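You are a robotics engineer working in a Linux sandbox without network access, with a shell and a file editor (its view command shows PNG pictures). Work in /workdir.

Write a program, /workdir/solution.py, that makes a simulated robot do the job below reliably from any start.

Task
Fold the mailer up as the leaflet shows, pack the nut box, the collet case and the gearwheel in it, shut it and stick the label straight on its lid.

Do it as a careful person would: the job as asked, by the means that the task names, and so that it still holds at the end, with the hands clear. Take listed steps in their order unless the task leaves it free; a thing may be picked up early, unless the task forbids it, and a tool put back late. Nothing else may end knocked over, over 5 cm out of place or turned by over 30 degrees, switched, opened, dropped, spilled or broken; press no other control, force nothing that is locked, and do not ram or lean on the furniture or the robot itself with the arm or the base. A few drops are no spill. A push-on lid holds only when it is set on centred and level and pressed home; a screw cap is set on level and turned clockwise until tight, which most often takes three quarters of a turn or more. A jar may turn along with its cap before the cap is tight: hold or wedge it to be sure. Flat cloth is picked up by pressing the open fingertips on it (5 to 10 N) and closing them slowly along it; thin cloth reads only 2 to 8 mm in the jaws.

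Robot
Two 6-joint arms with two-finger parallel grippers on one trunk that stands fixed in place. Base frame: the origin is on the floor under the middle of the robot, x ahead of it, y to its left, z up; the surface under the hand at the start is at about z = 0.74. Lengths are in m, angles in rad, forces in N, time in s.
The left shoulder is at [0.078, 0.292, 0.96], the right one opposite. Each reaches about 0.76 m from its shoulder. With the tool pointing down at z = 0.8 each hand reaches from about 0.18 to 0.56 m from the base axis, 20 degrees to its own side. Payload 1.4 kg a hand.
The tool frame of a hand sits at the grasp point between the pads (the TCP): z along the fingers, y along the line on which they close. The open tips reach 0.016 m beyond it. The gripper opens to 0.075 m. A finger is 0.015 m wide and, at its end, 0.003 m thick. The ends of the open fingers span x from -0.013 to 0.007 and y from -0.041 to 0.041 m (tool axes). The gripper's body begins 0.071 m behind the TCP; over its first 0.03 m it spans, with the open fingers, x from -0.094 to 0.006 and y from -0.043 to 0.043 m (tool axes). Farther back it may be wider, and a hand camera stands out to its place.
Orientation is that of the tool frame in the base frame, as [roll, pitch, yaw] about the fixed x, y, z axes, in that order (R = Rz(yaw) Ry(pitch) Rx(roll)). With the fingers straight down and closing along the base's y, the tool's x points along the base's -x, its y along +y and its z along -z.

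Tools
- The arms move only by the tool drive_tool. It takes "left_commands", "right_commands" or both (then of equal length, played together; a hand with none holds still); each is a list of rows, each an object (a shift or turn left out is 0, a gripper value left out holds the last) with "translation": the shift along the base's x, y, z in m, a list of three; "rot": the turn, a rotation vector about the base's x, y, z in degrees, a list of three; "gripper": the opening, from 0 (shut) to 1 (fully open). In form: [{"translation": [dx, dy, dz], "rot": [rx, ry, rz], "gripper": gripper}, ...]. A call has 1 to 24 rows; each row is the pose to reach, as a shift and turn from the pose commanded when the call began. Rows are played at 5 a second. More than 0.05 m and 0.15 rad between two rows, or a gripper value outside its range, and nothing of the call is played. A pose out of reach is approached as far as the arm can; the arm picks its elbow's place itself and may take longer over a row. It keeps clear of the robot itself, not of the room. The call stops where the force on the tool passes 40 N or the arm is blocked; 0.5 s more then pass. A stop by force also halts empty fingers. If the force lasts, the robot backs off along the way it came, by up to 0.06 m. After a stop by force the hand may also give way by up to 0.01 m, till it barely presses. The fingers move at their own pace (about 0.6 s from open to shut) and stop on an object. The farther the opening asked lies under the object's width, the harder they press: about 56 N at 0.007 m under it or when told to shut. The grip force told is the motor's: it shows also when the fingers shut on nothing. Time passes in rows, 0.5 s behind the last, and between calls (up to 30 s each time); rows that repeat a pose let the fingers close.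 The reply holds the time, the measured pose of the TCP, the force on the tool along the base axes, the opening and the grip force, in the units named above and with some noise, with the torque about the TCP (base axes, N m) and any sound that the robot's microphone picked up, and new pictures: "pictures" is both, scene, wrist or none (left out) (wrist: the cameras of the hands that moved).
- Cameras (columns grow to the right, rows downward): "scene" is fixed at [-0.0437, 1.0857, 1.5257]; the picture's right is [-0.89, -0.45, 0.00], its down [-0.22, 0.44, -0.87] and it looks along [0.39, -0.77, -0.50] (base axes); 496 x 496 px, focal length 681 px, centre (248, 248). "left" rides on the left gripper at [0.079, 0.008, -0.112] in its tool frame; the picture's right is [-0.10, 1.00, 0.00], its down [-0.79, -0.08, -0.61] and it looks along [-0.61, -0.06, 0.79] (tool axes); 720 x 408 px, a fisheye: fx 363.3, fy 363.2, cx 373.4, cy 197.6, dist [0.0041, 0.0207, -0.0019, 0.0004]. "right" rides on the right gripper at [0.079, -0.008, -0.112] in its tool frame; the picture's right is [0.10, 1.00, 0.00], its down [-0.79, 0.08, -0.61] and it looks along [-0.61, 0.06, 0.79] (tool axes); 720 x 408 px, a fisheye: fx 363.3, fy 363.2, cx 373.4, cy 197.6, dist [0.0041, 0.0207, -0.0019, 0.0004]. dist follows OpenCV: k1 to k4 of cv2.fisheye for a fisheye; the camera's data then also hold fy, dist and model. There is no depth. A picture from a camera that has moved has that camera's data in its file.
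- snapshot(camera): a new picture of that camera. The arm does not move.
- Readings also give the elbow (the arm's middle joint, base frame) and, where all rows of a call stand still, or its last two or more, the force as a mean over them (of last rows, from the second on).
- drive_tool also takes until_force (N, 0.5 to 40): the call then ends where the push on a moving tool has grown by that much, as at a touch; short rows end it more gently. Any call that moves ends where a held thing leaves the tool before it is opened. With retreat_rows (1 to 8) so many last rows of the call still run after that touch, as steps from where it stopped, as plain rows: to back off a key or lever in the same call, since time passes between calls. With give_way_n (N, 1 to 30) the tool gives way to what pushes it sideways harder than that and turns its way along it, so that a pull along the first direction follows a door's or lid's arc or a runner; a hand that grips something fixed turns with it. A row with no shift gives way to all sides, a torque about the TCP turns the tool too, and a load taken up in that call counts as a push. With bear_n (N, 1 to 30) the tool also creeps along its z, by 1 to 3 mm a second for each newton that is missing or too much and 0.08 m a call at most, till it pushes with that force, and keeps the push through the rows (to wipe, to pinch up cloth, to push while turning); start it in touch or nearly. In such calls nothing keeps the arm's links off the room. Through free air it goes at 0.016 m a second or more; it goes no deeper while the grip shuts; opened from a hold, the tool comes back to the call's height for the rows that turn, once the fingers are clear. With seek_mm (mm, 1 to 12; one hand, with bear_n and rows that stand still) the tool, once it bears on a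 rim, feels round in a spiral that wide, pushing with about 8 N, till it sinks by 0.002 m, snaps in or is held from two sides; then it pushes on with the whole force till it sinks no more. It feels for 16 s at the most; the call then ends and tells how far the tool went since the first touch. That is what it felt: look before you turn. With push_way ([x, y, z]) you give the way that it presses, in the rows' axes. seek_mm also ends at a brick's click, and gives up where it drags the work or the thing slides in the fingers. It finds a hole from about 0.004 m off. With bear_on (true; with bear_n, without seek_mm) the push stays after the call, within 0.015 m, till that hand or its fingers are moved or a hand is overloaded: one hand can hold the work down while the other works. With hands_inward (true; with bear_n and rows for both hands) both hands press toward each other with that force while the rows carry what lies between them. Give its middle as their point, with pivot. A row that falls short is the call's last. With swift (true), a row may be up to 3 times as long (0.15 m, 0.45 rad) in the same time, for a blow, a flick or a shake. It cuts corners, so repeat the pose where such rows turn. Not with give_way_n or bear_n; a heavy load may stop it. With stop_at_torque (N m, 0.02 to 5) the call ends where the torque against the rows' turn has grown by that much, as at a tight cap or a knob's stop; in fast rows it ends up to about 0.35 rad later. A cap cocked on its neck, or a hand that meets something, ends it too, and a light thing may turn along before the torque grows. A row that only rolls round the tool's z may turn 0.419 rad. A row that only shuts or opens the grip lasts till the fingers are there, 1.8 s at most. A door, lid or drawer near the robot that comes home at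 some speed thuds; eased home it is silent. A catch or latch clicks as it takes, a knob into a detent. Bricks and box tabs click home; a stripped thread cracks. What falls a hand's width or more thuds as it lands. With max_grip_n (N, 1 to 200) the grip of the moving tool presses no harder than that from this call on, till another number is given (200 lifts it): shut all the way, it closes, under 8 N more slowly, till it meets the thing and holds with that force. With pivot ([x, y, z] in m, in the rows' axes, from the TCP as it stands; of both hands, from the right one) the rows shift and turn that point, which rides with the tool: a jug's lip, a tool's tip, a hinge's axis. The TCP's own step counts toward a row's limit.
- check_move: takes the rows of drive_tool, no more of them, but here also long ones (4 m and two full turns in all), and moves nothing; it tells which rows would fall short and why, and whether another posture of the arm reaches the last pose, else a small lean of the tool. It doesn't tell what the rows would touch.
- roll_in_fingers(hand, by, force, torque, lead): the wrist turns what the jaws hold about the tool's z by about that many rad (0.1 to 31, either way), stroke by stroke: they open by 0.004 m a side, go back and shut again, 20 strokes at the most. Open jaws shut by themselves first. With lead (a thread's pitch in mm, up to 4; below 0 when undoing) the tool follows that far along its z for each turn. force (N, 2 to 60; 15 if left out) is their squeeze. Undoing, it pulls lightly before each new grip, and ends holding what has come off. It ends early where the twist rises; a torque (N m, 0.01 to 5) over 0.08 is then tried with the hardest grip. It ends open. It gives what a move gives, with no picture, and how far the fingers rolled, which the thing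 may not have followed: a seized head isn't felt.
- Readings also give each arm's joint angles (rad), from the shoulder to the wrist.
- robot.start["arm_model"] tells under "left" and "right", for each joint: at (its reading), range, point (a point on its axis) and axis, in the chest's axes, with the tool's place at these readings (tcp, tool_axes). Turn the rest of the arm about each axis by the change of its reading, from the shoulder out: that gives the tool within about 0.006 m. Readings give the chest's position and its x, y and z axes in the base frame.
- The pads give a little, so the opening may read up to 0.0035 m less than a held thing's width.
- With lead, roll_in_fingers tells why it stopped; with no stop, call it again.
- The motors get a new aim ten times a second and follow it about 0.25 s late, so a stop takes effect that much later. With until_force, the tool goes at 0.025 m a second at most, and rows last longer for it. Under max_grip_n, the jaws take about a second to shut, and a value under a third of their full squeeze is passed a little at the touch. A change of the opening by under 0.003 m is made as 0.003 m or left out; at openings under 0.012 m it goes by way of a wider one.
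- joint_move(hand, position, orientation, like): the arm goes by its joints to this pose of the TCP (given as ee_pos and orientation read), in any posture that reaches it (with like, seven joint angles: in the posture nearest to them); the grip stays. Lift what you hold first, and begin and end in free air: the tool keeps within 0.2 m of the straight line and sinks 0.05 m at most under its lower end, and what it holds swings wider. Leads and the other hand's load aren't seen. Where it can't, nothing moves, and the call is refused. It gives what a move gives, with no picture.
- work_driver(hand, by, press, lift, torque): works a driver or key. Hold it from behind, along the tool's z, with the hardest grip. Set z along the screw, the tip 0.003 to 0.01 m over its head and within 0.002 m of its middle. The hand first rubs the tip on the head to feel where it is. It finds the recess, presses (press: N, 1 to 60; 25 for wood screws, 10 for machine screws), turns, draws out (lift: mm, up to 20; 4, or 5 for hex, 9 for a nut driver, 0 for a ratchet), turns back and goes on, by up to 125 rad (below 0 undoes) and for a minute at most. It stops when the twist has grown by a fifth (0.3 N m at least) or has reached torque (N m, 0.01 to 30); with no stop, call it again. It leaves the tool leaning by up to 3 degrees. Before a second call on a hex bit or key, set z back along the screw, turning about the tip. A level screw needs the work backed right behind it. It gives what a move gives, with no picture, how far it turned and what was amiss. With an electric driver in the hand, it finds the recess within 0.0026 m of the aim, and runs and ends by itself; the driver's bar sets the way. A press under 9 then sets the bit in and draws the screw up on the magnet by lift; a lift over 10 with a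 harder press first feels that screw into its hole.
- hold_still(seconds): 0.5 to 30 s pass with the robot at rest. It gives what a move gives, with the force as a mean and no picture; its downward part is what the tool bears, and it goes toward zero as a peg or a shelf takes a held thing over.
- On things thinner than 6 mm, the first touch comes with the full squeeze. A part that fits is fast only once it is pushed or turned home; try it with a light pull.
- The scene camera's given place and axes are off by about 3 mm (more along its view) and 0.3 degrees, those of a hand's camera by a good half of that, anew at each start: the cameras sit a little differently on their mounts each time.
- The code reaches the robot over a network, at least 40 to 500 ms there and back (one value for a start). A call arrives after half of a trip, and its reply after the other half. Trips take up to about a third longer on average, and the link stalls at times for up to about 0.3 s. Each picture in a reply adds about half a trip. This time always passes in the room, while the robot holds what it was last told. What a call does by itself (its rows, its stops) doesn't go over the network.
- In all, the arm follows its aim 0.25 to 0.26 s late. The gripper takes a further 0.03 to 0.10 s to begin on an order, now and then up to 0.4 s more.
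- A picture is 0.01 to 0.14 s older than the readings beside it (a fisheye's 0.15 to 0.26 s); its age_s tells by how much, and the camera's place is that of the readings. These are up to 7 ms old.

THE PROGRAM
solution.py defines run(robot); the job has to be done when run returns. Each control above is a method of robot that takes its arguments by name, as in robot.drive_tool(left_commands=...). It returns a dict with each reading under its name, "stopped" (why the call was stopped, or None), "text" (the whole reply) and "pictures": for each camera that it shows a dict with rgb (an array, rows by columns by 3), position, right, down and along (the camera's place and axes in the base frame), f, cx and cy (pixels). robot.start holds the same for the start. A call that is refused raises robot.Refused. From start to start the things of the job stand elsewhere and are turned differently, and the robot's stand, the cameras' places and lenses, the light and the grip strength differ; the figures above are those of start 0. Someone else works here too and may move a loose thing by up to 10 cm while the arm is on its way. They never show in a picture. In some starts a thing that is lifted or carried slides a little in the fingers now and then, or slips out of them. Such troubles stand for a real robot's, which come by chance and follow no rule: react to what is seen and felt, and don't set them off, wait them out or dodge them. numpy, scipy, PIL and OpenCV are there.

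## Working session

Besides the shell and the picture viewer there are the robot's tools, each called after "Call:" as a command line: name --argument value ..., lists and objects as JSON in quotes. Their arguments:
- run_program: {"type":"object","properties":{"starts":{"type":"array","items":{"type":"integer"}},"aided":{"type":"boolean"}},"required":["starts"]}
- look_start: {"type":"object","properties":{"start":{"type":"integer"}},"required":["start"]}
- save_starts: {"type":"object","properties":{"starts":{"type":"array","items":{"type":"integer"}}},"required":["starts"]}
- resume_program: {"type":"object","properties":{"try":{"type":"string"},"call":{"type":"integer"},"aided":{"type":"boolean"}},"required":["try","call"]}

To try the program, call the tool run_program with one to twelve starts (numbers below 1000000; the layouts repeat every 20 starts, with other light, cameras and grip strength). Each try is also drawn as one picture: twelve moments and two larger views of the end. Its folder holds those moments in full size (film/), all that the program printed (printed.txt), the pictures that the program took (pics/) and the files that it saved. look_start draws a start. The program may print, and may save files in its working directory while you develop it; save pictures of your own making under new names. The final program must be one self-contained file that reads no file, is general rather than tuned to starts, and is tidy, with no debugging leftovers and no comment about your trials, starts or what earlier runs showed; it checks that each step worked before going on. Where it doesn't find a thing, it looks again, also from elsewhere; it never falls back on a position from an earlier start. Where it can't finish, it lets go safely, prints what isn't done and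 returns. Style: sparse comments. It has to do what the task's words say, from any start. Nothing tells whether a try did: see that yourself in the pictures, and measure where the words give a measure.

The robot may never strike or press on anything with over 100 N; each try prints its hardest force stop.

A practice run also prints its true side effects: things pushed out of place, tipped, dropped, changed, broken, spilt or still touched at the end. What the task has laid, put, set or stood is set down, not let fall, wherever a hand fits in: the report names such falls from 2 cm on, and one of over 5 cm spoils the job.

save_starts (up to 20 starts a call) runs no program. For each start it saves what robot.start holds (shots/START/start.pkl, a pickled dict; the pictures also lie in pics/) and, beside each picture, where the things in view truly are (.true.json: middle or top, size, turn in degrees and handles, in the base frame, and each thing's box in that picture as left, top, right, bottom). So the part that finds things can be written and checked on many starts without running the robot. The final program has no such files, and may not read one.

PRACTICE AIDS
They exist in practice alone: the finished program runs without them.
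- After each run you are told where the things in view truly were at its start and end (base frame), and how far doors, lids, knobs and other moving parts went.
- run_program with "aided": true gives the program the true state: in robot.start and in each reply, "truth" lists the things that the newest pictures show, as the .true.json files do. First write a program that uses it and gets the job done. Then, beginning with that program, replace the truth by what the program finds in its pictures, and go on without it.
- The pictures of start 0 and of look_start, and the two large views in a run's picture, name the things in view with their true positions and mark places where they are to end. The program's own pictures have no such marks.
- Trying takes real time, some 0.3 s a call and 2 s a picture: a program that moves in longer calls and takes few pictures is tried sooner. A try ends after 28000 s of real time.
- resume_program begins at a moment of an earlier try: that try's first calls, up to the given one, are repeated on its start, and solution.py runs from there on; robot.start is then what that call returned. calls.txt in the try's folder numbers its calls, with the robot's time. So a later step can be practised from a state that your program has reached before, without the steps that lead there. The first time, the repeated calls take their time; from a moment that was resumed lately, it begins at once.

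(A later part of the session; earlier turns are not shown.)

```bash
cd /workdir/sol; cat p4.py
```

```text
# ---------------------------------------------------------------- the job

SIZES = {'gearwheel': (39, 39), 'nut box': (56, 36), 'collet case': (60, 38)}
BERTHS = {'nut box': (26, 0), 'collet case': (-25, 0), 'gearwheel': (22, 17)}
LID_TOP = 68
LABEL_GRIP = np.array([-29, -19, 0])
SLIDE_POINTS = [(x, 128, 0) for x in (-85, -68, 68, 85)] + [(x, 218, 0) for x in (-30, 30)]


def room_map():
    """Distance from the flat blank and from the patches where the left hand comes down beside it."""
    taken = PANEL_MAP >= 0
    taken[300 - 50:300 + 5, 300:300 + 245] = taken[300 - 105:300 + 105, 300:300 + 150] = True
    return cv2.distanceTransform(np.uint8(~taken), cv2.DIST_L2, 5)


ROOM = room_map()


def jaws(name, yaw):
    """The width of an item between the fingers, and the opening with which they come down."""
    width = SIZES[name][yaw % 180 == 0]
    return width, min(width + 24, 75)


def side_folds(name, outer, rolled):
    """A side's three hinges when its outer wall is raised and the inner one is rolled over by these angles."""
    top = np.interp(rolled, [0, 50, 120, 150, 180], [0, 4, 25, 50, 90])
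    return {name + ' outer': outer, name + ' top': top, name + ' inner': rolled - top}


class Job(Hands):
    def __init__(self, robot):
        super().__init__(robot)
        self.start, self.packed, self.label = robot.start, [], 'on the dispenser'
        self.width = self.nudges = self.attempt = 0
        self.taken_at, self.last_put, self.shut = None, None, False

    def steps(self):
        """Each step as (what it is, test that it is done, action, most actions)."""
        at_least = lambda hinge, angle: lambda: self.folds[hinge] >= angle and self.eye.doubt_of(hinge) < 10
        yield 'finding the things', self.knows_bench, self.survey, 3
        yield 'clearing the bench for the blank', lambda: not self.in_the_way(), self.clear_bench, 7
        yield 'raising the front wall', at_least('front', 70), self.raise_front, 10
        yield 'raising the back wall', at_least('back', 70), self.raise_back, 10
        for arm in (self.right, self.left):
            for wall in ('back', 'front'):
                ear = f'{arm.name} {wall} ear'
                yield f'folding the {ear} in', at_least(ear, 68), partial(self.fold_ear, arm, wall), 5
            yield (f'folding the {arm.name} side', lambda: arm.name + ' outer' in self.latched,
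                   partial(self.fold_side, arm), 18)
        for name in BERTHS:
            yield f'packing the {name}', lambda: name in self.packed, partial(self.pack, name), 8
        yield 'folding the flap', at_least('flap', 57), self.fold_flap, 4
        for arm in self.arms:
            yield f'folding the {arm.name} wing', at_least(arm.name + ' wing', 80), partial(self.fold_wing, arm), 4
        yield 'shutting the lid', lambda: self.shut, self.shut_lid, 4
        yield 'sticking the label on', lambda: self.label == 'stuck', self.stick_label, 5
        yield 'pressing the lid home', lambda: self.shut, self.shut_lid, 3

    def achieve(self, done, action, most):
        self.failures = 0
        for attempt in range(most):
            self.attempt = attempt
            if done():
                return True
            try:
                action()
            except Trouble:
                self.failures += 1
                self.start_afresh()
        return done()

    def start_afresh(self):
        self.put_back()
        self.back_off()
        self.eye.unsettle(10, 5, 4)
        for arm in [self.left] if self.label == 'in the hand' else [self.right, self.left]:
            try:
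                self.stand_by(arm.other)
                if self.bench is not None:
                    self.look(arm, first=1)
            except Trouble:
                self.back_off()

    # Finding things and making room

    def knows_bench(self):
        return self.bench is not None and len(self.loose) + len(self.packed) == len(ITEMS)

    def note_things(self, view):
        for name in ITEMS:
            found = None if name in self.packed else find_thing(view, name, TABLE, partial(self.may_lie, name))
            if found is not None:
                self.loose[name] = found
        if view.arm is self.right:
            found = find_thing(view, 'label', TABLE + LABEL_HEIGHT, lambda p: -400 < p[1] - self.frame[1, 3] < -80)
            if found is not None:
                self.bench = on_table(*found[:2, 3])

    def may_lie(self, name, point):
        """On the bench; the pale collets in their case are not the gearwheel."""
        case = self.loose.get('collet case') if name == 'gearwheel' else None
        return (150 < point[0] < 640 and -100 < point[1] - self.frame[1, 3] < 750
                and (case is None or math.dist(case[:2, 3], point[:2]) > 30))

    def survey(self):
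        """Find the blank, the items and the label, and learn from the pictures how the arms truly stand."""
        for arm in (self.right, self.left):
            view = self.snap(arm)
            if arm.opening > 70:
                self.eye.check_mount(view)
            if self.see(view, flat=True):
                self.note_things(view)
        for arm in (self.right, self.left):
            self.stand_by(arm.other)
            for x, y, z, yaw, pitch in ((-60, 150, 220, -10, 10), (-30, 120, 150, 70, 15), (-70, 40, 110, 20, 15)):
                centre = np.clip(self.frame[:2, 3], (340, -200), (440, 100))
                G = pose([*centre + (x, arm.side * y), TABLE + z], pitched(-arm.side * yaw, pitch))
                if self.tightness(arm, [G], 0, self.blocks()) <= 0:
                    self.travel(arm, G, hold=2)
                    view = self.snap(arm)
                    if self.see(view, flat=True):
                        self.note_things(view)
        self.stand_by(self.left)
        for y in (-200, -320, -100):
            if self.bench is None:
                self.travel(self.right, pose([320, self.frame[1, 3] + y, 1000], pitched(0, 25)), hold=2)
                self.note_things(self.snap(self.right))
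        self.stand_by(self.right)
        for name in ITEMS:
            if name not in self.loose:
                self.find_item(name)

    def find_item(self, name):
        """Look where it was last seen, then all over the left half of the bench."""
        last = self.loose.pop(name, None)
        spots = [] if last is None else [(last[:3, 3], 220)]
        spots += [([x, self.frame[1, 3] + y, TABLE], 330) for x in (300, 420) for y in (280, 460, 130)]
        spots += [(self.frame[:3, 3], 260)]
        for point, distance in spots:
            for view in islice(self.views_of(self.left, point, distance), 1):
                self.note_things(view)
            if name in self.loose:
                return self.loose[name]
        return None

    def spot(self, stage):
        """Where the mailer has to stand, between the robot's body, the wall, the dispenser and the leaflet."""
        x, y = self.bench[:2, 3]
        ahead, aside = {'front': ((346, 370, 388, 438), (222, 222, 222, 212)),
                        'back': ((304, 304, 315, 360), (227, 227, 235, 235)),
                        'right': ((358, 372, 380, 380), (305, 265, 245, 235)),
                        'left': ((356, 370, 375, 380), (138, 156, 215, 235)),
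                        'lid': ((376, 383, 383, 383), (165, 210, 220, 235))}[stage]
        depths = 460, 510, 560, 610
        return on_table(np.interp(x, depths, ahead), y + np.interp(x, depths, aside))

    def room_for(self, name, T):
        """How far an item at this pose stays from everywhere the blank is going to be."""
        stops = [self.frame] + [self.spot(stage) for stage in ('front', 'back', 'right', 'left')]
        frames = [between(a, b, u) for a, b in zip(stops, stops[1:]) for u in np.linspace(0, 1, 6)]
        P = np.vstack([apply(inv(frame) @ T, SHAPES[name]) for frame in frames])
        return ROOM[tuple(np.clip(P[:, :2] + 300, 0, 599).astype(int).T)].min()

    def in_the_way(self):
        return sorted((name for name, T in self.loose.items() if self.room_for(name, T) < 12),
                      key=lambda name: -self.loose[name][1, 3])

    def clear_bench(self):
        name = self.in_the_way()[0]
        self.stand_by(self.right)
        if self.find_item(name) is not None:
            self.park(name)

    def grasp_pose(self, T, yaw, pitch):
        R = pitched(heading(T) + yaw, pitch)
        tip = T[:3, 3] + rz(heading(T) + yaw) @ [7 * sin(pitch), 0, 2 + 7 * sin(abs(pitch))]
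        return pose(tip - R @ TIP, R)

    def can_grasp(self, name, T, yaw, pitch):
        G = self.grasp_pose(T, yaw, pitch)
        return self.tightness(self.left, [G, back(G, 0, 45)], jaws(name, yaw)[1], self.blocks(6, ('table', name))) <= 0

    def grasps(self, name, T, pitches, yaws=(0, 180)):
        """The turns and pitches with which the left hand can take an item at this pose."""
        yaws = sorted(range(0, 360, 20) if name == 'gearwheel' else yaws, key=lambda a: -cos(heading(T) + a + 55))
        return ((yaw, pitch) for pitch in pitches for yaw in yaws if self.can_grasp(name, T, yaw, pitch))

    def pick(self, name, yaw, pitch):
        arm, T = self.left, self.loose[name]
        self.travel(arm, back(self.grasp_pose(T, yaw, pitch), 0, 45), jaws(name, yaw)[1], hold=2, max_grip_n=20)
        again = find_thing(self.snap(arm), name, TABLE, partial(self.may_lie, name))
        if again is None:
            raise Trouble(f'the {name} is no longer there')
        again = min(again, again @ pose(ZERO, rz(180)), key=lambda found: gap(found, T)[1])
        if max(gap(again, T)) > 15:
            raise Trouble(f'the {name} has been moved')
        G = self.grasp_pose(again, yaw, pitch)
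        self.go(arm, [back(G, 0, 25), G], hold=2, step=8)
        self.go(arm, opening=0, hold=6)
        self.width = jaws(name, yaw)[0]
        self.check_grip(name)
        self.taken_at = G
        self.go(arm, back(G, 0, 35), step=12)
        self.check_grip(name)

    def check_grip(self, name):
        if not (14 if name == 'gearwheel' else self.width - 7) < self.left.opening < self.width + 4:
            raise Trouble(f'the {name} is not in the fingers')

    def set_down(self, G):
        arm = self.left
        self.travel(arm, back(G, 0, 35), None, step=20)
        self.go(arm, G, hold=2, step=8)
        self.go(arm, opening=max(arm.opening, self.width) + 16, hold=3)
        self.taken_at = None
        self.go(arm, back(G, 0, 50))

    def put_back(self):
        """An item that is still in the fingers goes back to where it came from."""
        arm, G, self.taken_at = self.left, self.taken_at, None
        if G is not None and arm.opening > 12:
            with suppress(Trouble):
                self.go(arm, back(arm.goal, 0, max(0, TABLE + 110 - arm.goal[2, 3])), [ZERO], step=12)
                self.set_down(G)

    def park(self, name):
        """Put an item on the nearest free spot, turned so that it can be packed from there."""
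        T = self.loose[name]
        x, y = self.bench[:2, 3]
        spots = [on_table(a, b, turn) for a in np.arange(max(x + BENCH_EDGE + 50, 250), x - 75, 25)
                 for b in np.arange(y + 440, y + 730, 20) for turn in (-70, -40)]
        others = [other[:3, 3] for key, other in self.loose.items() if key != name]
        spots = [S for S in spots if cdist([S[:3, 3]], others or [ZERO]).min() > 75
                 and (self.latched or self.room_for(name, S) > 25)]
        spots.sort(key=lambda S: gap(S, T)[0])
        pitches = 15, 0, 30, -15
        yaw, pitch = next(chain(self.grasps(name, T, pitches), self.grasps(name, T, pitches, (90, 270)), [(None, 0)]))
        turn = 0 if yaw is None or name == 'gearwheel' else yaw % 180
        target = next((S for S in spots if self.can_grasp(name, S, 0, 35) and self.can_grasp(name, S, turn, pitch)), None)
        if target is None or yaw is None:
            raise Trouble(f'there is no room to move the {name}')
        self.pick(name, yaw, pitch)
        self.set_down(self.grasp_pose(target, turn, pitch))
        self.loose[name] = target
        self.find_item(name)

    # Moving the mailer

    def bring_to(self, stage):
        spot = self.spot(stage)
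        low, high = (-8, -10, -5), (8, 12, 5)
        if stage == 'front' and not self.failures:
            low, high = ((-4, -45, -12), (60, 45, 12)) if spot[0, 3] < 410 else ((-4, -30, -5), (15, 15, 12))
        for slack, wide in zip((1.3, 1, 1, 1.3, 2), (9, 13, 16, 11, 14)):
            off = offset(spot, self.frame) / slack
            if (low < off).all() and (off < high).all():
                return
            self.release()
            if self.folds['front'] < 55:
                arm = self.slide(spot @ pose([6, 0, 0]), wide)
            else:
                arm = self.left if self.folds['right inner'] > 15 and not self.latched else self.right
                self.stand_by(arm.other)
                self.hold_front(arm, spot)
                self.release()
            self.look(arm)
        raise Trouble('the mailer cannot be brought to its place')

    def way_round(self, spot):
        """A stop on the way to this spot that keeps the flat blank off the dispenser and the leaflet."""
        outline, fixtures = np.vstack(OUTLINES), self.fixtures(10) + self.fixtures(32, DISPENSER)

        def via(shift):
            return pose([*shift, 0]) @ between(self.frame, spot, 0.4)

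        def cost(shift):
            frames = [between(via(shift), end, u) for end in (self.frame, spot) for u in np.linspace(0, 0.9, 7)]
            rubs = [min(clearance(apply(frame, outline), fixtures).min(), 0) for frame in frames]
            return np.square(rubs).sum() + np.square(shift).sum() / 30

        return via(min(((x, y) for x in (0, -15, -30) for y in range(-36, 37, 12)), key=cost))

    def slide(self, spot, wide):
        """Take the flat blank lightly between the fingertips of both hands and slide it."""
        def G(arm, frame, point, out=0, up=0):
            pitch = np.interp(apply(frame, point)[0], [280, 520], [0, 26])
            edge = Edge(self, arm, (point[0], 0), arm.side * 90, abs(point[1]), pitch)
            return frame @ inv(self.frame) @ edge.at(0, 10, 56, 0, out, up + level[arm])

        def both(stations, squeeze, down, **options):
            line = stations[-1][0][:3, :3] @ (points[self.right] - points[self.left])
            self.body.move({arm: ([G(arm, frame, points[arm], *rest) for frame, *rest in stations],
                                  arm.side * squeeze * line / np.linalg.norm(line) - down * UP, None)
                            for arm in self.arms}, **options)

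        for arm in self.arms:
            self.stand_by(arm)
        blocks, here, choices, level = self.blocks(8, ('table', 'mailer')), self.frame, [], dict.fromkeys(self.arms, 0)
        via = self.way_round(spot)
        for share in (1, 0.5, 0):
            end = between(via, spot, share)
            rated = [[(max(self.tightness(arm, [G(arm, frame, point, 8) for frame in (here, via, end)], 56, blocks),
< truncated lines 307-549 >
...2, 10)
            self.eye.expect(name + ' top', 15, 12)
            self.roll_over(arm, outer, min(inner, 102))
            self.latch(arm)
        self.look(arm, name + ' outer', name + ' inner')

    def roll_over(self, arm, outer, rolled):
        """Straddle the side with the open fingers, stand it up and roll the inner wall down."""
        name, s = arm.name, arm.side
        least = 5 if self.latched else 0  # leans the wrist away from the one that holds the other side

        def station(outer, rolled, roll=None, opening=None):
            T = unfold(pose(), side_folds(name, outer, rolled))
            inside, outside = apply(T[name + ' inner'], [8, s * 197, 0]), apply(T[name + ' outer'], [8, s * 131, 0])
            _, y, z = inside - [*outside[:2], min(outside[2], inside[2])]
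            roll, opening = roll or max(math.degrees(math.atan2(z, abs(y))), least), opening or math.hypot(y, z)
            return self.place(arm, inside + 3 * abs(cos(outer + rolled)) * UP, rx(-s * roll) @ pitched(0, 33),
                              [-3, -s * opening / 2, 16]), opening

        G = station(outer, rolled, 37, 72)[0]
        self.travel(arm, back(G, 45, 20), 72, hold=0, max_grip_n=14)
        self.go(arm, back(G, 12), hold=1)
        for stations, force in (([(outer, rolled, 37, 72), (outer + 5, rolled + 2)], (0, 0, -0.5)),
                                ([(70, rolled), (90, rolled)], (0, -s * 1.2, -0.5)),
                                ([(90, 130)], (0, -s * 0.7, -1)), ([(90, 150)], (0, 0, -0.5))):
            poses, openings = zip(*(station(*values) for values in stations))
            self.go(arm, [arm.goal, *poses], force, [arm.opening, *openings], hold=2, step=5, turn=5)
            if np.linalg.norm(self.lag(arm)) > 18 or arm.opening > openings[-1] + 9:
                raise Trouble('the inner wall does not go down')

    def latch(self, arm):
        """Press the ridge with the gripper's rail, the wall just enclosed by the fingers, till its tab clicks home."""
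        s, clicks = arm.side, self.body.clicks
        G = lambda z, y=82, pitch=42: self.place(arm, [-24, s * y, z], pitched(0, pitch), RAIL)
        self.go(arm, self.place(arm, [4, s * 76, 40], pitched(0, 38), [4, 0, 16]), ZERO, 30, hold=1)
        self.go(arm, G(79, 80), hold=1, step=6)
        self.go(arm, G(71), -4 * UP, 21, step=1, hold=1)
        if arm.opening > 30:
            raise Trouble('the wall is not between the fingers')
        for opening in (9.9, 9 if self.failures % 2 == 0 else 11):
            self.go(arm, G(70), (2, 0, -13), 18, hold=4, max_grip_n=200)
            self.go(arm, opening=opening, hold=5)
            for force in (22, 25, 28, 31):
                if self.body.clicks == clicks and arm.load < 31:
                    self.go(arm, G(70), (force / 5, 0, -force), hold=4)
                    self.go(arm, [G(70, pitch=46), G(70)], hold=2, turn=0.7)  # rocking frees the pads' friction
            if self.body.clicks > clicks:
                self.latched += [f'{arm.name} {part}' for part in ('outer', 'top', 'inner')]
                for hinge in ('front', 'back', arm.name + ' front ear', arm.name + ' back ear'):
                    self.eye.expect(hinge, 89, 1.5)
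                self.go(arm, opening=15, hold=5)
                break
        self.go(arm, G(76), ZERO, hold=3)
        self.go(arm, opening=30, hold=3, max_grip_n=20)
        self.go(arm, [G(100), back(G(110), 40)])
        if self.body.clicks == clicks:
            raise Trouble('the tab does not click home')

    # Packing, shutting and labelling

    def pack(self, name):
        """Put the item in, or make sure that it is in. One that was let go in the box may be hidden there."""
        self.release()
        self.bring_to('lid')
        self.stand_by(self.right)
        inside = (self.last_put == name or self.failures) and self.is_seen_inside(name)
        T = None if inside else self.find_item(name)
        if inside or (self.last_put == name if T is None else self.is_inside(T[:3, 3])):
            self.packed.append(name)
            self.loose.pop(name, None)
        elif T is None:
            raise Trouble(f'the {name} is not to be seen')
        elif (grasp := next(self.grasps(name, T, [35]), None)) is None:
            self.park(name)
        else:
            self.pick(name, *grasp)
            self.put_in(name)

    def put_in(self, name):
        arm, (y, floor) = self.left, BERTHS[name]
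        G = lambda x, z: self.tip_at(arm, x, y, z, 0, 35, y / 5)
        self.travel(arm, self.tip_at(arm, -25, 150, 125, 0, 35), None, hold=0, step=25)
        self.go(arm, [G(-10, 110), G(2, 85)], step=25)
        self.check_grip(name)
        self.go(arm, [G(8, 60), G(8, floor + 14), G(8, floor + 4)], hold=2, step=12)
        self.check_grip(name)
        if self.lag(arm)[2] < -26:
            raise Trouble(f'the {name} does not go down')
        held = arm.opening
        self.go(arm, opening=held + 13, hold=3)
        if arm.opening < held + 4:
            raise Trouble('the fingers have no room to open')
        self.taken_at, self.last_put = None, name
        self.go(arm, [G(8, 60), G(2, 85), G(-10, 110)], step=25)
        self.look(arm)

    def is_seen_inside(self, name):
        views = self.views_of(self.left, apply(self.frame, [-25, 0, 10]), 260, SIDE_TURNS)
        return self.first_find(views, name, TABLE + CARD + BERTHS[name][1], self.is_inside) is not None

    def is_inside(self, point):
        return (np.abs(apply(inv(self.frame), point)[:2]) < (45, 70)).all()

    def fold_flap(self):
        """Crease the flap only so far that it still springs against the front wall: that keeps the lid shut."""
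        self.bring_to('lid')
        arm, clamp = self.right, self.tip_at(self.left, 50, 61, 112, -90, 64)
        self.release()
        self.travel(self.left, back(clamp, 85), 50, hold=0, max_grip_n=24)
        self.go(self.left, clamp, hold=2, step=15)
        self.pinch(self.left, 24)
        self.go(self.left, clamp, -8 * UP, hold=3)
        self.take_hold(self.left, (50, 61))

        def path(angle, gap=0):
            yaw = np.interp(angle, [0, 90], [5, 25])
            R = leaning(arm.side, yaw, yaw, np.interp(angle, [0, 60, 110, 150], [30, 26, 36, 52]))
            return self.touch(arm, 'flap', np.interp(angle, [0, 40, 90], [257.5, 263.5, 265.5]), 0, R,
                              {'flap': angle, 'lid': 1}, gap)

        start = self.folds['flap']
        self.expect(flap=(66, 20), lid=(2, 5), left_wing=(0, 5))
        self.fold_in(arm, path, start, 121, 1.8, 4, (0, 0, 40), (-80, -30, 0), braced=True)
        self.release()
        self.look(arm, 'flap', 'lid', first=1)

    def fold_wing(self, arm):
        wing, s = arm.name + ' wing', arm.side
        self.release()
        self.stand_by(arm)
        self.hold_front(arm.other, self.spot('lid'))
        self.look(arm, 'lid', wing)

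        def path(angle, gap=0):
            toward = np.interp(angle, [0, 60, 100, 145], [88, 82, 65, 45])
            R = leaning(s, toward - np.interp(angle, [0, 80], [30, 75]), toward, np.interp(angle, [0, 70, 130], [48, 60, 66]))
            folds = {wing: angle, 'lid': np.interp(angle, [0, 20, 90, 130], [self.folds['lid'], 4, 3, -2])}
            x, y = np.array([(0, 0), (5, -4), (2, 4)][self.attempt % 3]) + (np.interp(angle, [0, 60, 110], [163, 153, 148]), 109)
            return self.touch(arm, wing, x, s * y, R, folds, gap)

        start = self.folds[wing]
        self.eye.expect(wing, 92, 30)
        self.expect(lid=(1, 4))
        self.fold_in(arm, path, start, 155, 2.2, 6, (0, s * 60, 30), (-30, s * 60, 30))
        self.look(arm, wing)

    def shut_lid(self):
        self.release()
        if self.folds['lid'] < 20:
            self.bring_to('lid')
        self.stand_by(self.right)
        tucked = self.folds['lid'] > 64 and self.folds['flap'] > 85
        if tucked:
            self.travel(self.left, self.tip_at(self.left, -30, 0, 125, -28, 30), max_grip_n=20)
        else:
            self.tuck(self.left, self.right)
        self.expect(lid=(82, 20), flap=(90, 12))
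        self.press_lid(self.left, -35, 0, 10, 6, -28)
        for stand in (1, 0):
            self.look(self.right, 'lid', first=stand)
        self.shut = self.folds['lid'] > 76

    def tuck(self, arm, guide):
        """One hand draws the lid down by its ridge while the other guides the flap behind the front wall."""
        start, flap = self.folds['lid'], min(self.folds['flap'], 95)

        def ridge(lid, up=0):
            yaw = np.interp(lid, [10, 40], [35, 56])
            point = apply(unfold(pose(), {'back': 89, 'lid': lid})['lid'], [217, 18, 0]) + up * UP
            return self.place(arm, point, leaning(1, yaw, yaw, np.interp(lid, [0, 30, 50, 70], [66, 64, 62, 60])), [4, 0, -6])

        def nose(lid, angle, gap=0):
            R = leaning(-1, 62, 62, np.interp(lid + angle, [125, 165], [54, 60]))
            return self.touch(guide, 'flap', np.interp(lid, [50, 64], [261.5, 249.5]), -24, R, {'lid': lid, 'flap': angle}, gap)

        self.expect(lid=(50, 25), flap=(80, 15))
        self.travel(arm, ridge(start, 35), hold=0, max_grip_n=20)
        self.go(arm, ridge(start, 15), hold=1)
        angles = [start] + [a for a in (3, 6, 10, 15, 20, 25, 30, 35, 40, 46) if a > start]
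        self.go(arm, [ridge(a) for a in angles], [(3.1 - a / 55) * np.array([-sin(18), 0, -cos(18)]) for a in angles],
                step=4, hold=1)
        self.folds['lid'] = 46
        G = nose(46, flap, 10)[0]
        self.travel(guide, self.shifted(G, -30, -50, 20), hold=0, max_grip_n=20)
        self.go(guide, G, hold=1)
        for stations in ([(46, a) for a in np.linspace(flap, 119, 6)], [(50, 118), (54, 116), (58, 114), (62, 112), (66, 111)]):
            poses, ways = zip(*(nose(*station) for station in stations))
            pushes = [(0.7 + (angle - flap) / 27) * way for (_, angle), way in zip(stations, ways)]
            self.body.move({arm: self.plan(arm, [ridge(lid) for lid, _ in stations], [(-1.1, 0, -1.8)]),
                            guide: self.plan(guide, list(poses), pushes)}, step=3, hold=2)
        self.go(guide, self.shifted(guide.goal, -40, -50, 20), [ZERO])
        self.go(arm, [ridge(72), ridge(78)], -3 * UP, step=4, hold=1)
        self.go(arm, ridge(78, 15), [ZERO], hold=1)
        self.go(arm, self.tip_at(arm, -35, 0, 115, -28, 30))

    def press_lid(self, arm, x, y, force, seconds, yaw, stay=False):
        G = lambda z: self.tip_at(arm, x, y, LID_TOP + z, yaw, 30)
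        self.go(arm, G(28))
        self.go(arm, G(0), -3 * UP, step=3, hold=1)
        if not -9 < self.lag(arm)[2] < 11:
            raise Trouble('the lid is not felt at its height')
        self.go(arm, G(0), -force * UP, hold=3)
        self.body.wait(seconds)
        if not stay:
            self.go(arm, G(35), [ZERO])

    def find_label(self, arm, frame, height, name='label', turns=VIEW_TURNS):
        """The label's pose at this height over a frame, with its length pointing away from the robot."""
        point = apply(frame, height * UP)
        found = self.first_find(self.views_of(arm, point, 230, turns), name, point[2], lambda p: math.dist(p, point) < 120)
        return None if found is None else pose(found[:3, 3], rz((heading(found) + 90) % 180 - 90))

    def stick_label(self):
        self.release()
        if self.label == 'on the dispenser':
            self.peel_label(self.right)
        if self.label == 'in the hand':
            self.lay_label(self.right, self.left)
        self.smooth_label(self.left)

    def peel_label(self, arm):
        """Pinch the corner that stands out over the dispenser and draw the label off."""
        self.stand_by(arm.other)
        label = self.find_label(arm, self.bench, LABEL_HEIGHT)
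        if label is None:
            raise Trouble('the label is not to be seen')
        R = rz(65) @ ry(-72) @ rz(-90) @ DOWN
        grip = pose(LABEL_GRIP - R @ TIP, R)
        arm.contact = TIP
        self.travel(arm, back(label @ grip, 45), 30, max_grip_n=20)
        self.go(arm, label @ grip, hold=2, step=10)
        self.go(arm, opening=0, hold=5)
        self.label = 'in the hand'
        self.go(arm, [label @ pose(shift) @ grip for shift in ((-5, 0, 12), (-12, 0, 30), (-50, 0, 50))], step=4)

    def lay_label(self, arm, helper):
        """Hold the label over the lid, let the other hand press its free end down, then slip out from under it."""
        self.expect(lid=(90, 1.5))
        self.look(helper, first=1)
        R, mend = rz(64) @ ry(-74) @ rz(-90) @ DOWN, pose()
        G = lambda z, x=0, y=0: mend @ self.place(arm, LABEL_GRIP + [x + 1, y - 1, LID_TOP + z], R)
        self.travel(arm, G(70, 20, -60), None, hold=0, step=20)
        self.go(arm, G(55, 4, 2), hold=2, step=20)
        label = self.find_label(helper, self.frame, LID_TOP + 41, 'drooping label', SIDE_TURNS)
        if label is None:
            if self.find_label(arm, self.bench, LABEL_HEIGHT) is not None:
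                self.label = 'on the dispenser'
            raise Trouble('the label is not in the fingers')
        seen = offset(self.frame, label)
        x, y, turn = seen - np.clip(seen, (3, -5, -13), (8, 8, 3))  # how a well-held label looks as it droops and twists
        mend = self.frame @ inv(pose([x, y, 0], rz(turn))) @ inv(self.frame)
        self.go(arm, [G(35, 4, 2), G(20, 1.3, 0.7), G(8), G(4)], hold=1, step=3)
        self.travel(helper, self.tip_at(helper, 25, 10, LID_TOP + 45, -60, 30), hold=0)
        self.press_lid(helper, 25, 10, 7, 0.5, -60)
        self.press_lid(helper, -5, 12, 7, 0.5, -60, stay=True)
        self.go(arm, opening=12, hold=3)
        self.label = 'on the lid'
        self.go(arm, [G(10), G(10, -5, -40)], step=2)
        self.go(arm, G(60, -10, -80))
        self.go(helper, back(helper.goal, 0, 35), [ZERO])

    def smooth_label(self, arm):
        self.stand_by(arm.other)
        self.travel(arm, self.tip_at(arm, -32, -20, LID_TOP + 45, -45, 30), hold=0)
        for x, y in ((-32, -20), (-34, 14), (0, -15), (30, -18)):
            self.press_lid(arm, x, y, 7, 0.5, -45)
        self.expect(lid=(88, 6))
        self.look(arm, 'lid')
        label = self.find_label(arm, self.frame, LID_TOP)
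        if label is None or gap(label, self.frame)[1] > 15:
            raise Trouble('the label does not lie straight on the lid')
        self.label, self.shut = 'stuck', False

    def finish(self):
        self.back_off()
        for arm in self.arms:
            self.stand_by(arm)


def run(robot):
    job = Job(robot)
    try:
        for what, done, action, most in job.steps():
            if not job.achieve(done, action, most):
                print(f'Not done: {what}, and all that follows.')
                break
        else:
            print('The mailer is folded, packed, shut and labelled.')
        job.finish()
    except Trouble as trouble:
        print('Stopped:', trouble)
```

```bash
cd /workdir/sol; cat p1.py
```

```text
"""Fold the mailer, pack it, shut it and label it.

Lengths are in mm, forces in N, joint angles in rad and all other angles in degrees.
The mailer's frame lies under the middle of its base: x toward the lid, y to the left, z up.
"""
import math
import re
from contextlib import suppress
from functools import partial
from itertools import chain, islice

import cv2
import numpy as np
from scipy.linalg import block_diag
from scipy.spatial.distance import cdist
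from scipy.spatial.transform import Rotation

TABLE = 740.0
UP = np.array([0.0, 0.0, 1.0])
DOWN = np.diag([-1.0, 1.0, -1.0])


class Trouble(Exception):
    """A step did not go as planned."""


# ---------------------------------------------------------------- geometry

def sin(a):
    return math.sin(math.radians(a))


def cos(a):
    return math.cos(math.radians(a))


def rotv(v):
    return cv2.Rodrigues(np.array(v, float))[0]


def logr(R):
    return Rotation.from_matrix(R).as_rotvec()


def rx(a):
    return rotv([math.radians(a), 0, 0])


def ry(a):
    return rotv([0, math.radians(a), 0])


def rz(a):
    return rotv([0, 0, math.radians(a)])


def pose(p=(0, 0, 0), R=np.eye(3)):
    T = np.eye(4)
    T[:3, :3], T[:3, 3] = R, p
    return T


def inv(T):
    return pose(-T[:3, :3].T @ T[:3, 3], T[:3, :3].T)


def apply(T, P):
    return np.asarray(P, float) @ T[:3, :3].T + T[:3, 3]


def heading(T):
    return math.degrees(math.atan2(T[1, 0], T[0, 0]))


def on_table(x, y, yaw=0):
    return pose([x, y, TABLE], rz(yaw))


def offset(A, B):
    """Pose B as seen from pose A on the table: x, y and heading."""
    T = inv(A) @ B
    return np.array([T[0, 3], T[1, 3], heading(T)])


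def gap(A, B):
    """Distance and angle between two poses."""
    return np.linalg.norm(B[:3, 3] - A[:3, 3]), math.degrees(np.linalg.norm(logr(B[:3, :3] @ A[:3, :3].T)))


def between(A, B, u):
    return pose(A[:3, 3] + (B[:3, 3] - A[:3, 3]) * u, rotv(logr(B[:3, :3] @ A[:3, :3].T) * u) @ A[:3, :3])


def row_count(A, B, step, turn):
    d, a = gap(A, B)
    return max(1, math.ceil(max(d / step, a / turn) - 1e-6))


def back(T, d, up=0):
    """The tool pose T drawn back along the fingers and raised."""
    return pose(up * UP - d * T[:3, 2]) @ T


def pitched(yaw, pitch, roll=0):
    return rz(yaw) @ ry(-pitch) @ rx(roll) @ DOWN


def leaning(side, yaw, toward, lean):
    """Fingers that lean toward an azimuth; both azimuths count inward for the given side."""
    return rotv(math.radians(lean) * np.array([sin(-side * toward), -cos(toward), 0])) @ rz(-side * yaw) @ DOWN


# ---------------------------------------------------------------- the blank

CARD = 3.0


def cut_blank():
    """Each panel as (parent, point on its hinge, hinge axis, outline)."""
    def mirrored(half):
        return half + [(x, -y) for x, y in half[::-1] if y]

    notch = [(-116.5 + 10 * cos(a), 10 * sin(a)) for a in (0, 30, 60, 90)]
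    panels = {
        'base': (None, (0, 0), (1, 0), mirrored([(-51.5, 83.2), (51.5, 83.2)])),
        'front': ('base', (-51.5, 0), (-1, 0), mirrored(notch + [(-116.5, 80), (-51.5, 80)])),
        'back': ('base', (51.5, 0), (1, 0), mirrored([(51.5, 80), (116.5, 80)])),
        'lid': ('back', (116.5, 0), (1, 0), mirrored([(116.5, 72.5), (215.5, 72.5)])),
        'flap': ('lid', (215.5, 0), (1, 0), mirrored([(215.5, 68), (258, 68), (266, 65), (272, 59), (275, 50)]))}
    ear = [(54.5, 80), (54.5, 125), (57, 128), (99, 128), (112, 105), (114.5, 80)]
    inner = [(-49, 155.1), (-46.5, 218.1), (-9, 218.1), (-9, 221), (9, 221), (9, 218.1), (46.5, 218.1), (49, 155.1)]
    wing = [(118.5, 72.5), (121, 83), (128, 97), (141, 113), (157, 125), (165, 128), (190, 128), (209, 72.5)]
    for n, s in (('left ', 1), ('right ', -1)):
        for name, parent, y, outline in (
                ('front ear', 'front', 80, [(-x, y) for x, y in ear]), ('back ear', 'back', 80, ear),
                ('outer', 'base', 83.2, [(-53, 83.2), (-53, 148.3), (53, 148.3), (53, 83.2)]),
                ('top', n + 'outer', 148.3, [(-49, 148.3), (-49, 155.1), (49, 155.1), (49, 148.3)]),
                ('inner', n + 'top', 155.1, inner), ('wing', 'lid', 72.5, wing)):
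            panels[n + name] = (parent, (0, s * y), (0, s), [(x, s * y) for x, y in outline])
    return {name: (parent, np.r_[hinge, CARD / 2], np.array([d[1], -d[0], 0.0]), np.array(outline, np.float32))
            for name, (parent, hinge, d, outline) in panels.items()}


PANELS = cut_blank()
HINGES = list(PANELS)[1:]


def unfold(frame, folds):
    """The frame of each panel, to be applied to its coordinates on the flat blank."""
    T = {'base': frame}
    for name in HINGES:
        parent, hinge, axis, _ = PANELS[name]
        R = rotv(axis * math.radians(folds.get(name, 0)))
        T[name] = T[parent] @ pose(hinge - R @ hinge, R)
    return T


# ---------------------------------------------------------------- arms

JOINTS = [0, 1, 3, 4, 5, 6]
STIFFNESS = 1e3 * np.array([80, 80, 80, 10, 10, 10.0])
# How far off each arm may be: joint zeros, joint gains, shoulder shift and tilt, camera shift and turn.
ARM_DOUBT = np.r_[0.015, 0.02, 0.02, 0.035, 0.035, 0.045, [0.008] * 6, 2, 2, 2, 0.008, 0.018, 1.8, 1.8, 4, [0.003] * 3]
TURN_WEIGHT = 30
TRUNK = 168, 848  # its front face and its top
TIP = np.array([-3.0, 0, 16])
FINGER = np.array([(-3, 2, 12, 5), (0, 3, 0, 5), (-16, 3, 0, 5)] + [(x, 5, -20, 6) for x in (-2, -19, -36)]
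                  + [(x, 8, -38, 8) for x in (-4, -32, -60)] + [(x, 15, -53, 14) for x in (-8, -46, -84)], float)
PALM = np.array([(x, y, -71, 15) for x in (-81, -55, -30, -5) for y in (-31, 0, 31)]
                + [(-44, 0, z, 36) for z in (-115, -155)] + [(-44, 0, z, 50) for z in (-205, -265)]
                + [(15, 0, -126, 13), (42, 0, -126, 13), (83, 0, -119, 27)], float)


def hand_parts(opening):
    """Spheres (x, y, z, radius) in the tool frame: two fingers and the rest of the hand."""
    return [(FINGER + [0, opening / 2, 0, 0]) * [1, s, 1, 1] for s in (1, -1)] + [PALM]


class Arm:
    """The kinematics of one arm, its errors, its readings and what it was last told."""

    def __init__(self, name, start):
        model, chest = start['arm_model'][name], np.array(start['chest position'])
        self.name, self.side = name, 1 if name == 'left' else -1
        self.q0, self.limits = np.array(model['at'])[JOINTS], np.array(model['range'])[JOINTS] + [0.08, -0.08]
        self.limits[2, 0] = 0.4  # a straight elbow misreads forces
        self.points = 1e3 * (np.array(model['point'])[JOINTS] + chest)
        self.axes = np.array(model['axis'])[JOINTS]
        self.axes /= np.linalg.norm(self.axes, axis=1)[:, None]
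        self.cross = np.cross(np.eye(3), self.axes[:, None])
        self.tool = pose(1e3 * (model['tcp'] + chest), Rotation.from_matrix(np.transpose(model['tool_axes'])).as_matrix())
        self.errors = np.zeros(len(ARM_DOUBT))
        self.contact = TIP
        self.cast = np.full(3, 4.7)
        self.read(start)
        self.forget()
        self.in_step = True

    def read(self, reply):
        get = lambda key: reply[f'{self.name}_{key}']
        self.q = np.array(get('joint angles'))[JOINTS]
        self.reading = pose(1e3 * np.array(get('ee_pos')), Rotation.from_euler('xyz', get('orientation')).as_matrix())
        self.opening, self.load = 1e3 * get('opening'), np.linalg.norm(get('wrist_force'))

    def forget(self):
        """After a stop the arm stands where it is, and its aim is not exactly known."""
        self.command, self.goal, self.force, self.torque = self.reading, self.pose(), np.zeros(3), np.zeros(3)
        self.in_step = False

    def chain(self, q):
        """Joint points, joint axes and tool pose, for one posture or many."""
        a = (np.asarray(q) - self.q0)[..., None, None]
        T = np.zeros(a.shape[:-2] + (4, 4))
        T[..., :3, :3] = np.eye(3) + np.sin(a) * self.cross + (1 - np.cos(a)) * (self.cross @ self.cross)
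        T[..., :3, 3] = self.points - (T[..., :3, :3] @ self.points[..., None])[..., 0]
        T[..., 3, 3] = 1
        for i in range(1, 6):
            T[..., i, :, :] = T[..., i - 1, :, :] @ T[..., i, :, :]
        R = T[..., :3, :3]
        return ((R @ self.points[..., None])[..., 0] + T[..., :3, 3], (R @ self.axes[..., None])[..., 0],
                T[..., 5, :, :] @ self.tool)

    def fk(self, q):
        return self.chain(q)[2]

    def jacobian(self, q):
        """The tool pose, and how each joint shifts the contact point and turns the tool."""
        points, axes, T = self.chain(q)
        return T, np.vstack([np.cross(axes, apply(T, self.contact) - points).T, axes.T])

    def ik(self, G, q, rounds=40):
        """The posture for pose G and by how much it misses. At a limit the turn gives way, not the contact point."""
        for _ in range(rounds):
            T, J = self.jacobian(q)
            J[3:] *= TURN_WEIGHT
            miss = np.r_[apply(G - T, self.contact), TURN_WEIGHT * cv2.Rodrigues(G[:3, :3] @ T[:3, :3].T)[0].ravel()]
            for _ in range(3):
                dq = np.linalg.solve(J.T @ J + (3 + 5 * np.linalg.norm(miss)) * np.eye(6), J.T @ miss)
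                barred = (q <= self.limits[:, 0]) & (dq < 0) | (q >= self.limits[:, 1]) & (dq > 0)
                if not barred.any():
                    break
                J[:, barred] = 0
            if np.abs(dq).max() < 1e-4:
                break
            q = np.clip(q + dq / max(1, np.abs(dq).max() / 0.4), *self.limits.T)
        return q, np.linalg.norm(miss)

    def posture(self, G):
        return min((self.ik(G, q) for q in (self.q, self.q0)), key=lambda found: round(found[1]))

    def offsets(self, q):
        return self.errors[:6] + self.errors[6:12] * (q - self.q0)

    def shoulder(self):
        R = rotv([*self.errors[15:17], 0])
        return pose(self.errors[12:15] + self.points[0] - R @ self.points[0], R)

    def corrected(self, q, reading):
        return self.shoulder() @ self.fk(q + self.offsets(q)) @ inv(self.fk(q)) @ reading

    def pose(self):
        return self.corrected(self.q, self.reading)

    def lag(self):
        return apply(self.goal, self.contact) - apply(self.pose(), self.contact)

    def command_for(self, G, q, force):
        """The pose to ask for, so that the soft arm truly is at G while it pushes with this force."""
        G = inv(self.shoulder()) @ G
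        for _ in range(4):
            q, miss = self.ik(G, q)
            if miss > 15:
                raise Trouble(f'a pose is out of reach of the {self.name} hand')
            bend = self.jacobian(q)[1].T @ np.r_[force, self.torque] / STIFFNESS
            asked = np.clip(q - self.offsets(q) + bend, *(self.limits + [-0.06, 0.06]).T)
            centres, radii = self.spheres([q, asked], 50)
            beyond = centres[..., ::2] - TRUNK
            depth = (radii + 4 - np.linalg.norm(np.maximum(beyond, 0), axis=2) - np.minimum(beyond.max(2), 0)).max()
            if depth < 0.5:
                break
            point, R = apply(G, self.contact), ry(min(depth / 2, 6))  # lean away from the trunk
            G = pose(point - R @ point, R) @ G
        return self.fk(asked), q

    def spheres(self, Q, opening):
        """Centres and radii of spheres that fill the hand and the forearm, for each posture."""
        points, _, T = self.chain(Q)
        hand = np.vstack(hand_parts(opening))
        centres = hand[:, :3] @ T[:, :3, :3].transpose(0, 2, 1) + T[:, None, :3, 3]
        u = np.array([0, 0.3, 0.6, 0.9])[:, None]
        return (np.concatenate([centres, points[:, 3:4] * (1 - u) + points[:, 2:3] * u], 1),
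                np.r_[hand[:, 3], [48] * len(u)])


def block(frame, low, high, margin):
    low, high = np.array(low, float), np.array(high, float)
    return frame @ pose((low + high) / 2), (high - low) / 2, margin


def clearance(P, blocks):
    """How far each point stays outside the margins round these blocks."""
    frames, half, margin = map(np.array, zip(*blocks))
    out = np.abs((P - frames[:, None, :3, 3]) @ frames[:, :3, :3]) - half[:, None]
    return (np.sqrt((np.maximum(out, 0) ** 2).sum(2)) + np.minimum(out.max(2), 0) - margin[:, None]).min(0)


class Body:
    """Plays paths of true tool poses, with forces, on the two arms."""

    def __init__(self, robot):
        self.robot = robot
        self.left, self.right = self.arms = Arm('left', robot.start), Arm('right', robot.start)
        self.left.other, self.right.other = self.right, self.left
        self.clicks = 0

    def call(self, tool, **arguments):
        try:
            reply = getattr(self.robot, tool)(**arguments)
        except self.robot.Refused as refusal:
            raise Trouble(str(refusal)) from None
        if 'left_ee_pos' in reply:
            for arm in self.arms:
                arm.read(reply)
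        self.clicks += bool(re.search(r'heard.*click', reply['text']))
        return reply

    def wait(self, seconds):
        self.call('hold_still', seconds=seconds)

    def move(self, plans, step=30, turn=7, hold=0, **options):
        """Each plan is (poses, force, opening); force and opening are one value or a list with one for each pose.

        A single force is reached gradually, at the end of the move.
        """
        ways = {arm: [arm.goal] + plan[0] for arm, plan in plans.items()}
        marks = []
        for i in range(len(next(iter(ways.values()))) - 1):
            n = max(row_count(way[i], way[i + 1], step, turn) for way in ways.values())
            marks += [(i, k / n) for k in range(1, n + 1)]
        marks += marks[-1:] * hold
        rows, last = [], {arm: arm.command for arm in plans}
        q, start = {arm: arm.q for arm in plans}, {arm: arm.force for arm in plans}
        for k, (i, u) in enumerate(marks):
            row = {}
            for arm, (_, force, opening) in plans.items():
                listed = lambda v: v[min(max(i - 1, 0), len(v) - 1)] * (1 - u) + v[min(i, len(v) - 1)] * u
                if np.ndim(force) == 2:
                    arm.force = listed(force)
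                elif force is not None:
                    arm.force = start[arm] + (force - start[arm]) * (k + 1) / len(marks)
                arm.goal = between(ways[arm][i], ways[arm][i + 1], u)
                command, q[arm] = arm.command_for(arm.goal, q[arm], arm.force)
                row[arm] = command, listed(opening) if np.ndim(opening) else opening
            rows += self.rows_to(last, row, 45, 8)
            last = {arm: row[arm][0] for arm in plans}
        self.play(rows, options)

    @staticmethod
    def rows_to(poses, row, step, turn):
        n = max(row_count(poses[arm], row[arm][0], step, turn) for arm in row)
        return [{arm: (between(poses[arm], T, k / n), opening) for arm, (T, opening) in row.items()}
                for k in range(1, n + 1)]

    def play(self, rows, options, tries=4):
        while rows:
            commands = {}
            for arm in rows[0]:
                commands[arm.name + '_commands'] = listed = []
                for T, opening in (row[arm] for row in rows[:24]):
                    listed.append({'translation': ((T[:3, 3] - arm.command[:3, 3]) / 1e3).tolist(),
                                   'rot': np.degrees(logr(T[:3, :3] @ arm.command[:3, :3].T)).tolist()})
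                    if opening is not None:
                        listed[-1]['gripper'] = float(np.clip(opening / 75, 0, 1))
                arm.command = T
            reply = self.call('drive_tool', **commands, **options)
            why = reply['stopped'] or ''
            if 'left the tool' in why and tries:
                idle = {arm: (arm.command, None) for arm in self.arms}
                rows = [{**idle, **row} for row in rows[int(re.findall(r'\d+', why)[0]) - 1:]]
                for arm in self.arms:
                    arm.command, arm.in_step = arm.reading, False
                rows[:1] = self.rows_to({arm: arm.command for arm in self.arms}, rows[0], 20, 4)
                tries -= 1
                continue
            short = re.search(r'^(left|right) hand.*', reply['text'], re.M)
            if why or short:
                for arm in self.arms:
                    arm.forget()
                raise Trouble(why or short[0])
            rows = rows[24:]

    def get_in_step(self, arm):
        """In free air, make the robot's aim exactly the one that is kept here."""
        if not arm.in_step:
            like = np.zeros(7)
            like[JOINTS] = arm.q
            with suppress(Trouble):
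                self.call('joint_move', hand=arm.name, position=(arm.command[:3, 3] / 1e3).tolist(), like=like.tolist(),
                          orientation=Rotation.from_matrix(arm.command[:3, :3]).as_euler('xyz').tolist())
                arm.in_step = True

    def intrusion(self, arm, Q, opening, blocks):
        """How far the arm reaches into the margins round the blocks and the other arm, for each posture."""
        centres, radii = arm.spheres(np.atleast_2d(Q), opening)
        P = centres.reshape(-1, 3)
        others, sizes = arm.other.spheres([arm.other.q + arm.other.offsets(arm.other.q)], arm.other.opening)
        nearest = np.minimum(clearance(P, blocks), (cdist(P, others[0]) - sizes - 20).min(1))
        return (radii - nearest.reshape(len(centres), -1)).max(1)

    def route(self, arm, G, opening, blocks):
        """Postures that lead to pose G and keep clear of things."""
        first = arm.ik(arm.goal, arm.q)[0]
        last, miss = arm.posture(G)
        if miss > 15:
            raise Trouble(f'a pose is out of reach of the {arm.name} hand')
        at_start, at_end = self.intrusion(arm, [first, last], opening, blocks)

        def judge(vias):
            stops = [first, *vias, last]
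            Q = np.vstack([np.linspace(a, b, 2 + int(np.abs(b - a) @ [16, 16, 14, 10, 8, 5]))[:-1]
                           for a, b in zip(stops, stops[1:])] + [last])
            run = np.r_[0, np.cumsum(np.linalg.norm(np.diff(Q, axis=0) * [400, 400, 350, 250, 200, 120], axis=1))]
            allowed = np.maximum(0, np.maximum(at_start - run / 4, at_end - (run[-1] - run) / 4))
            excess = np.maximum(0, self.intrusion(arm, Q, opening, blocks) - allowed)
            return (excess ** 2).sum() + run[-1] / 30, excess.max(), vias, Q

        best = judge(np.linspace(first, last, 4)[1:3])
        if best[1] > 2:
            backs = (0, 0), (50, 20), (20, 80), (70, 130)
            outs, ins = ([arm.ik(back(T, *b), q, 15)[0] for b in backs] for T, q in ((arm.goal, first), (G, last)))
            best = min([best] + [judge(np.array([a, b])) for a in outs for b in ins], key=lambda found: found[0])
        random = np.random.default_rng(0)
        for k in range(250):
            if best[1] < 3:
                break
            shift = random.normal(size=(2, 6)) * (random.random((2, 6)) < 0.5) * (0.08, 0.3)[k % 2]
            best = min(best, judge(np.clip(best[2] + shift, *arm.limits.T)), key=lambda found: found[0])
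        return list(arm.fk(best[3][1:-1])) + [G], best[1]
```

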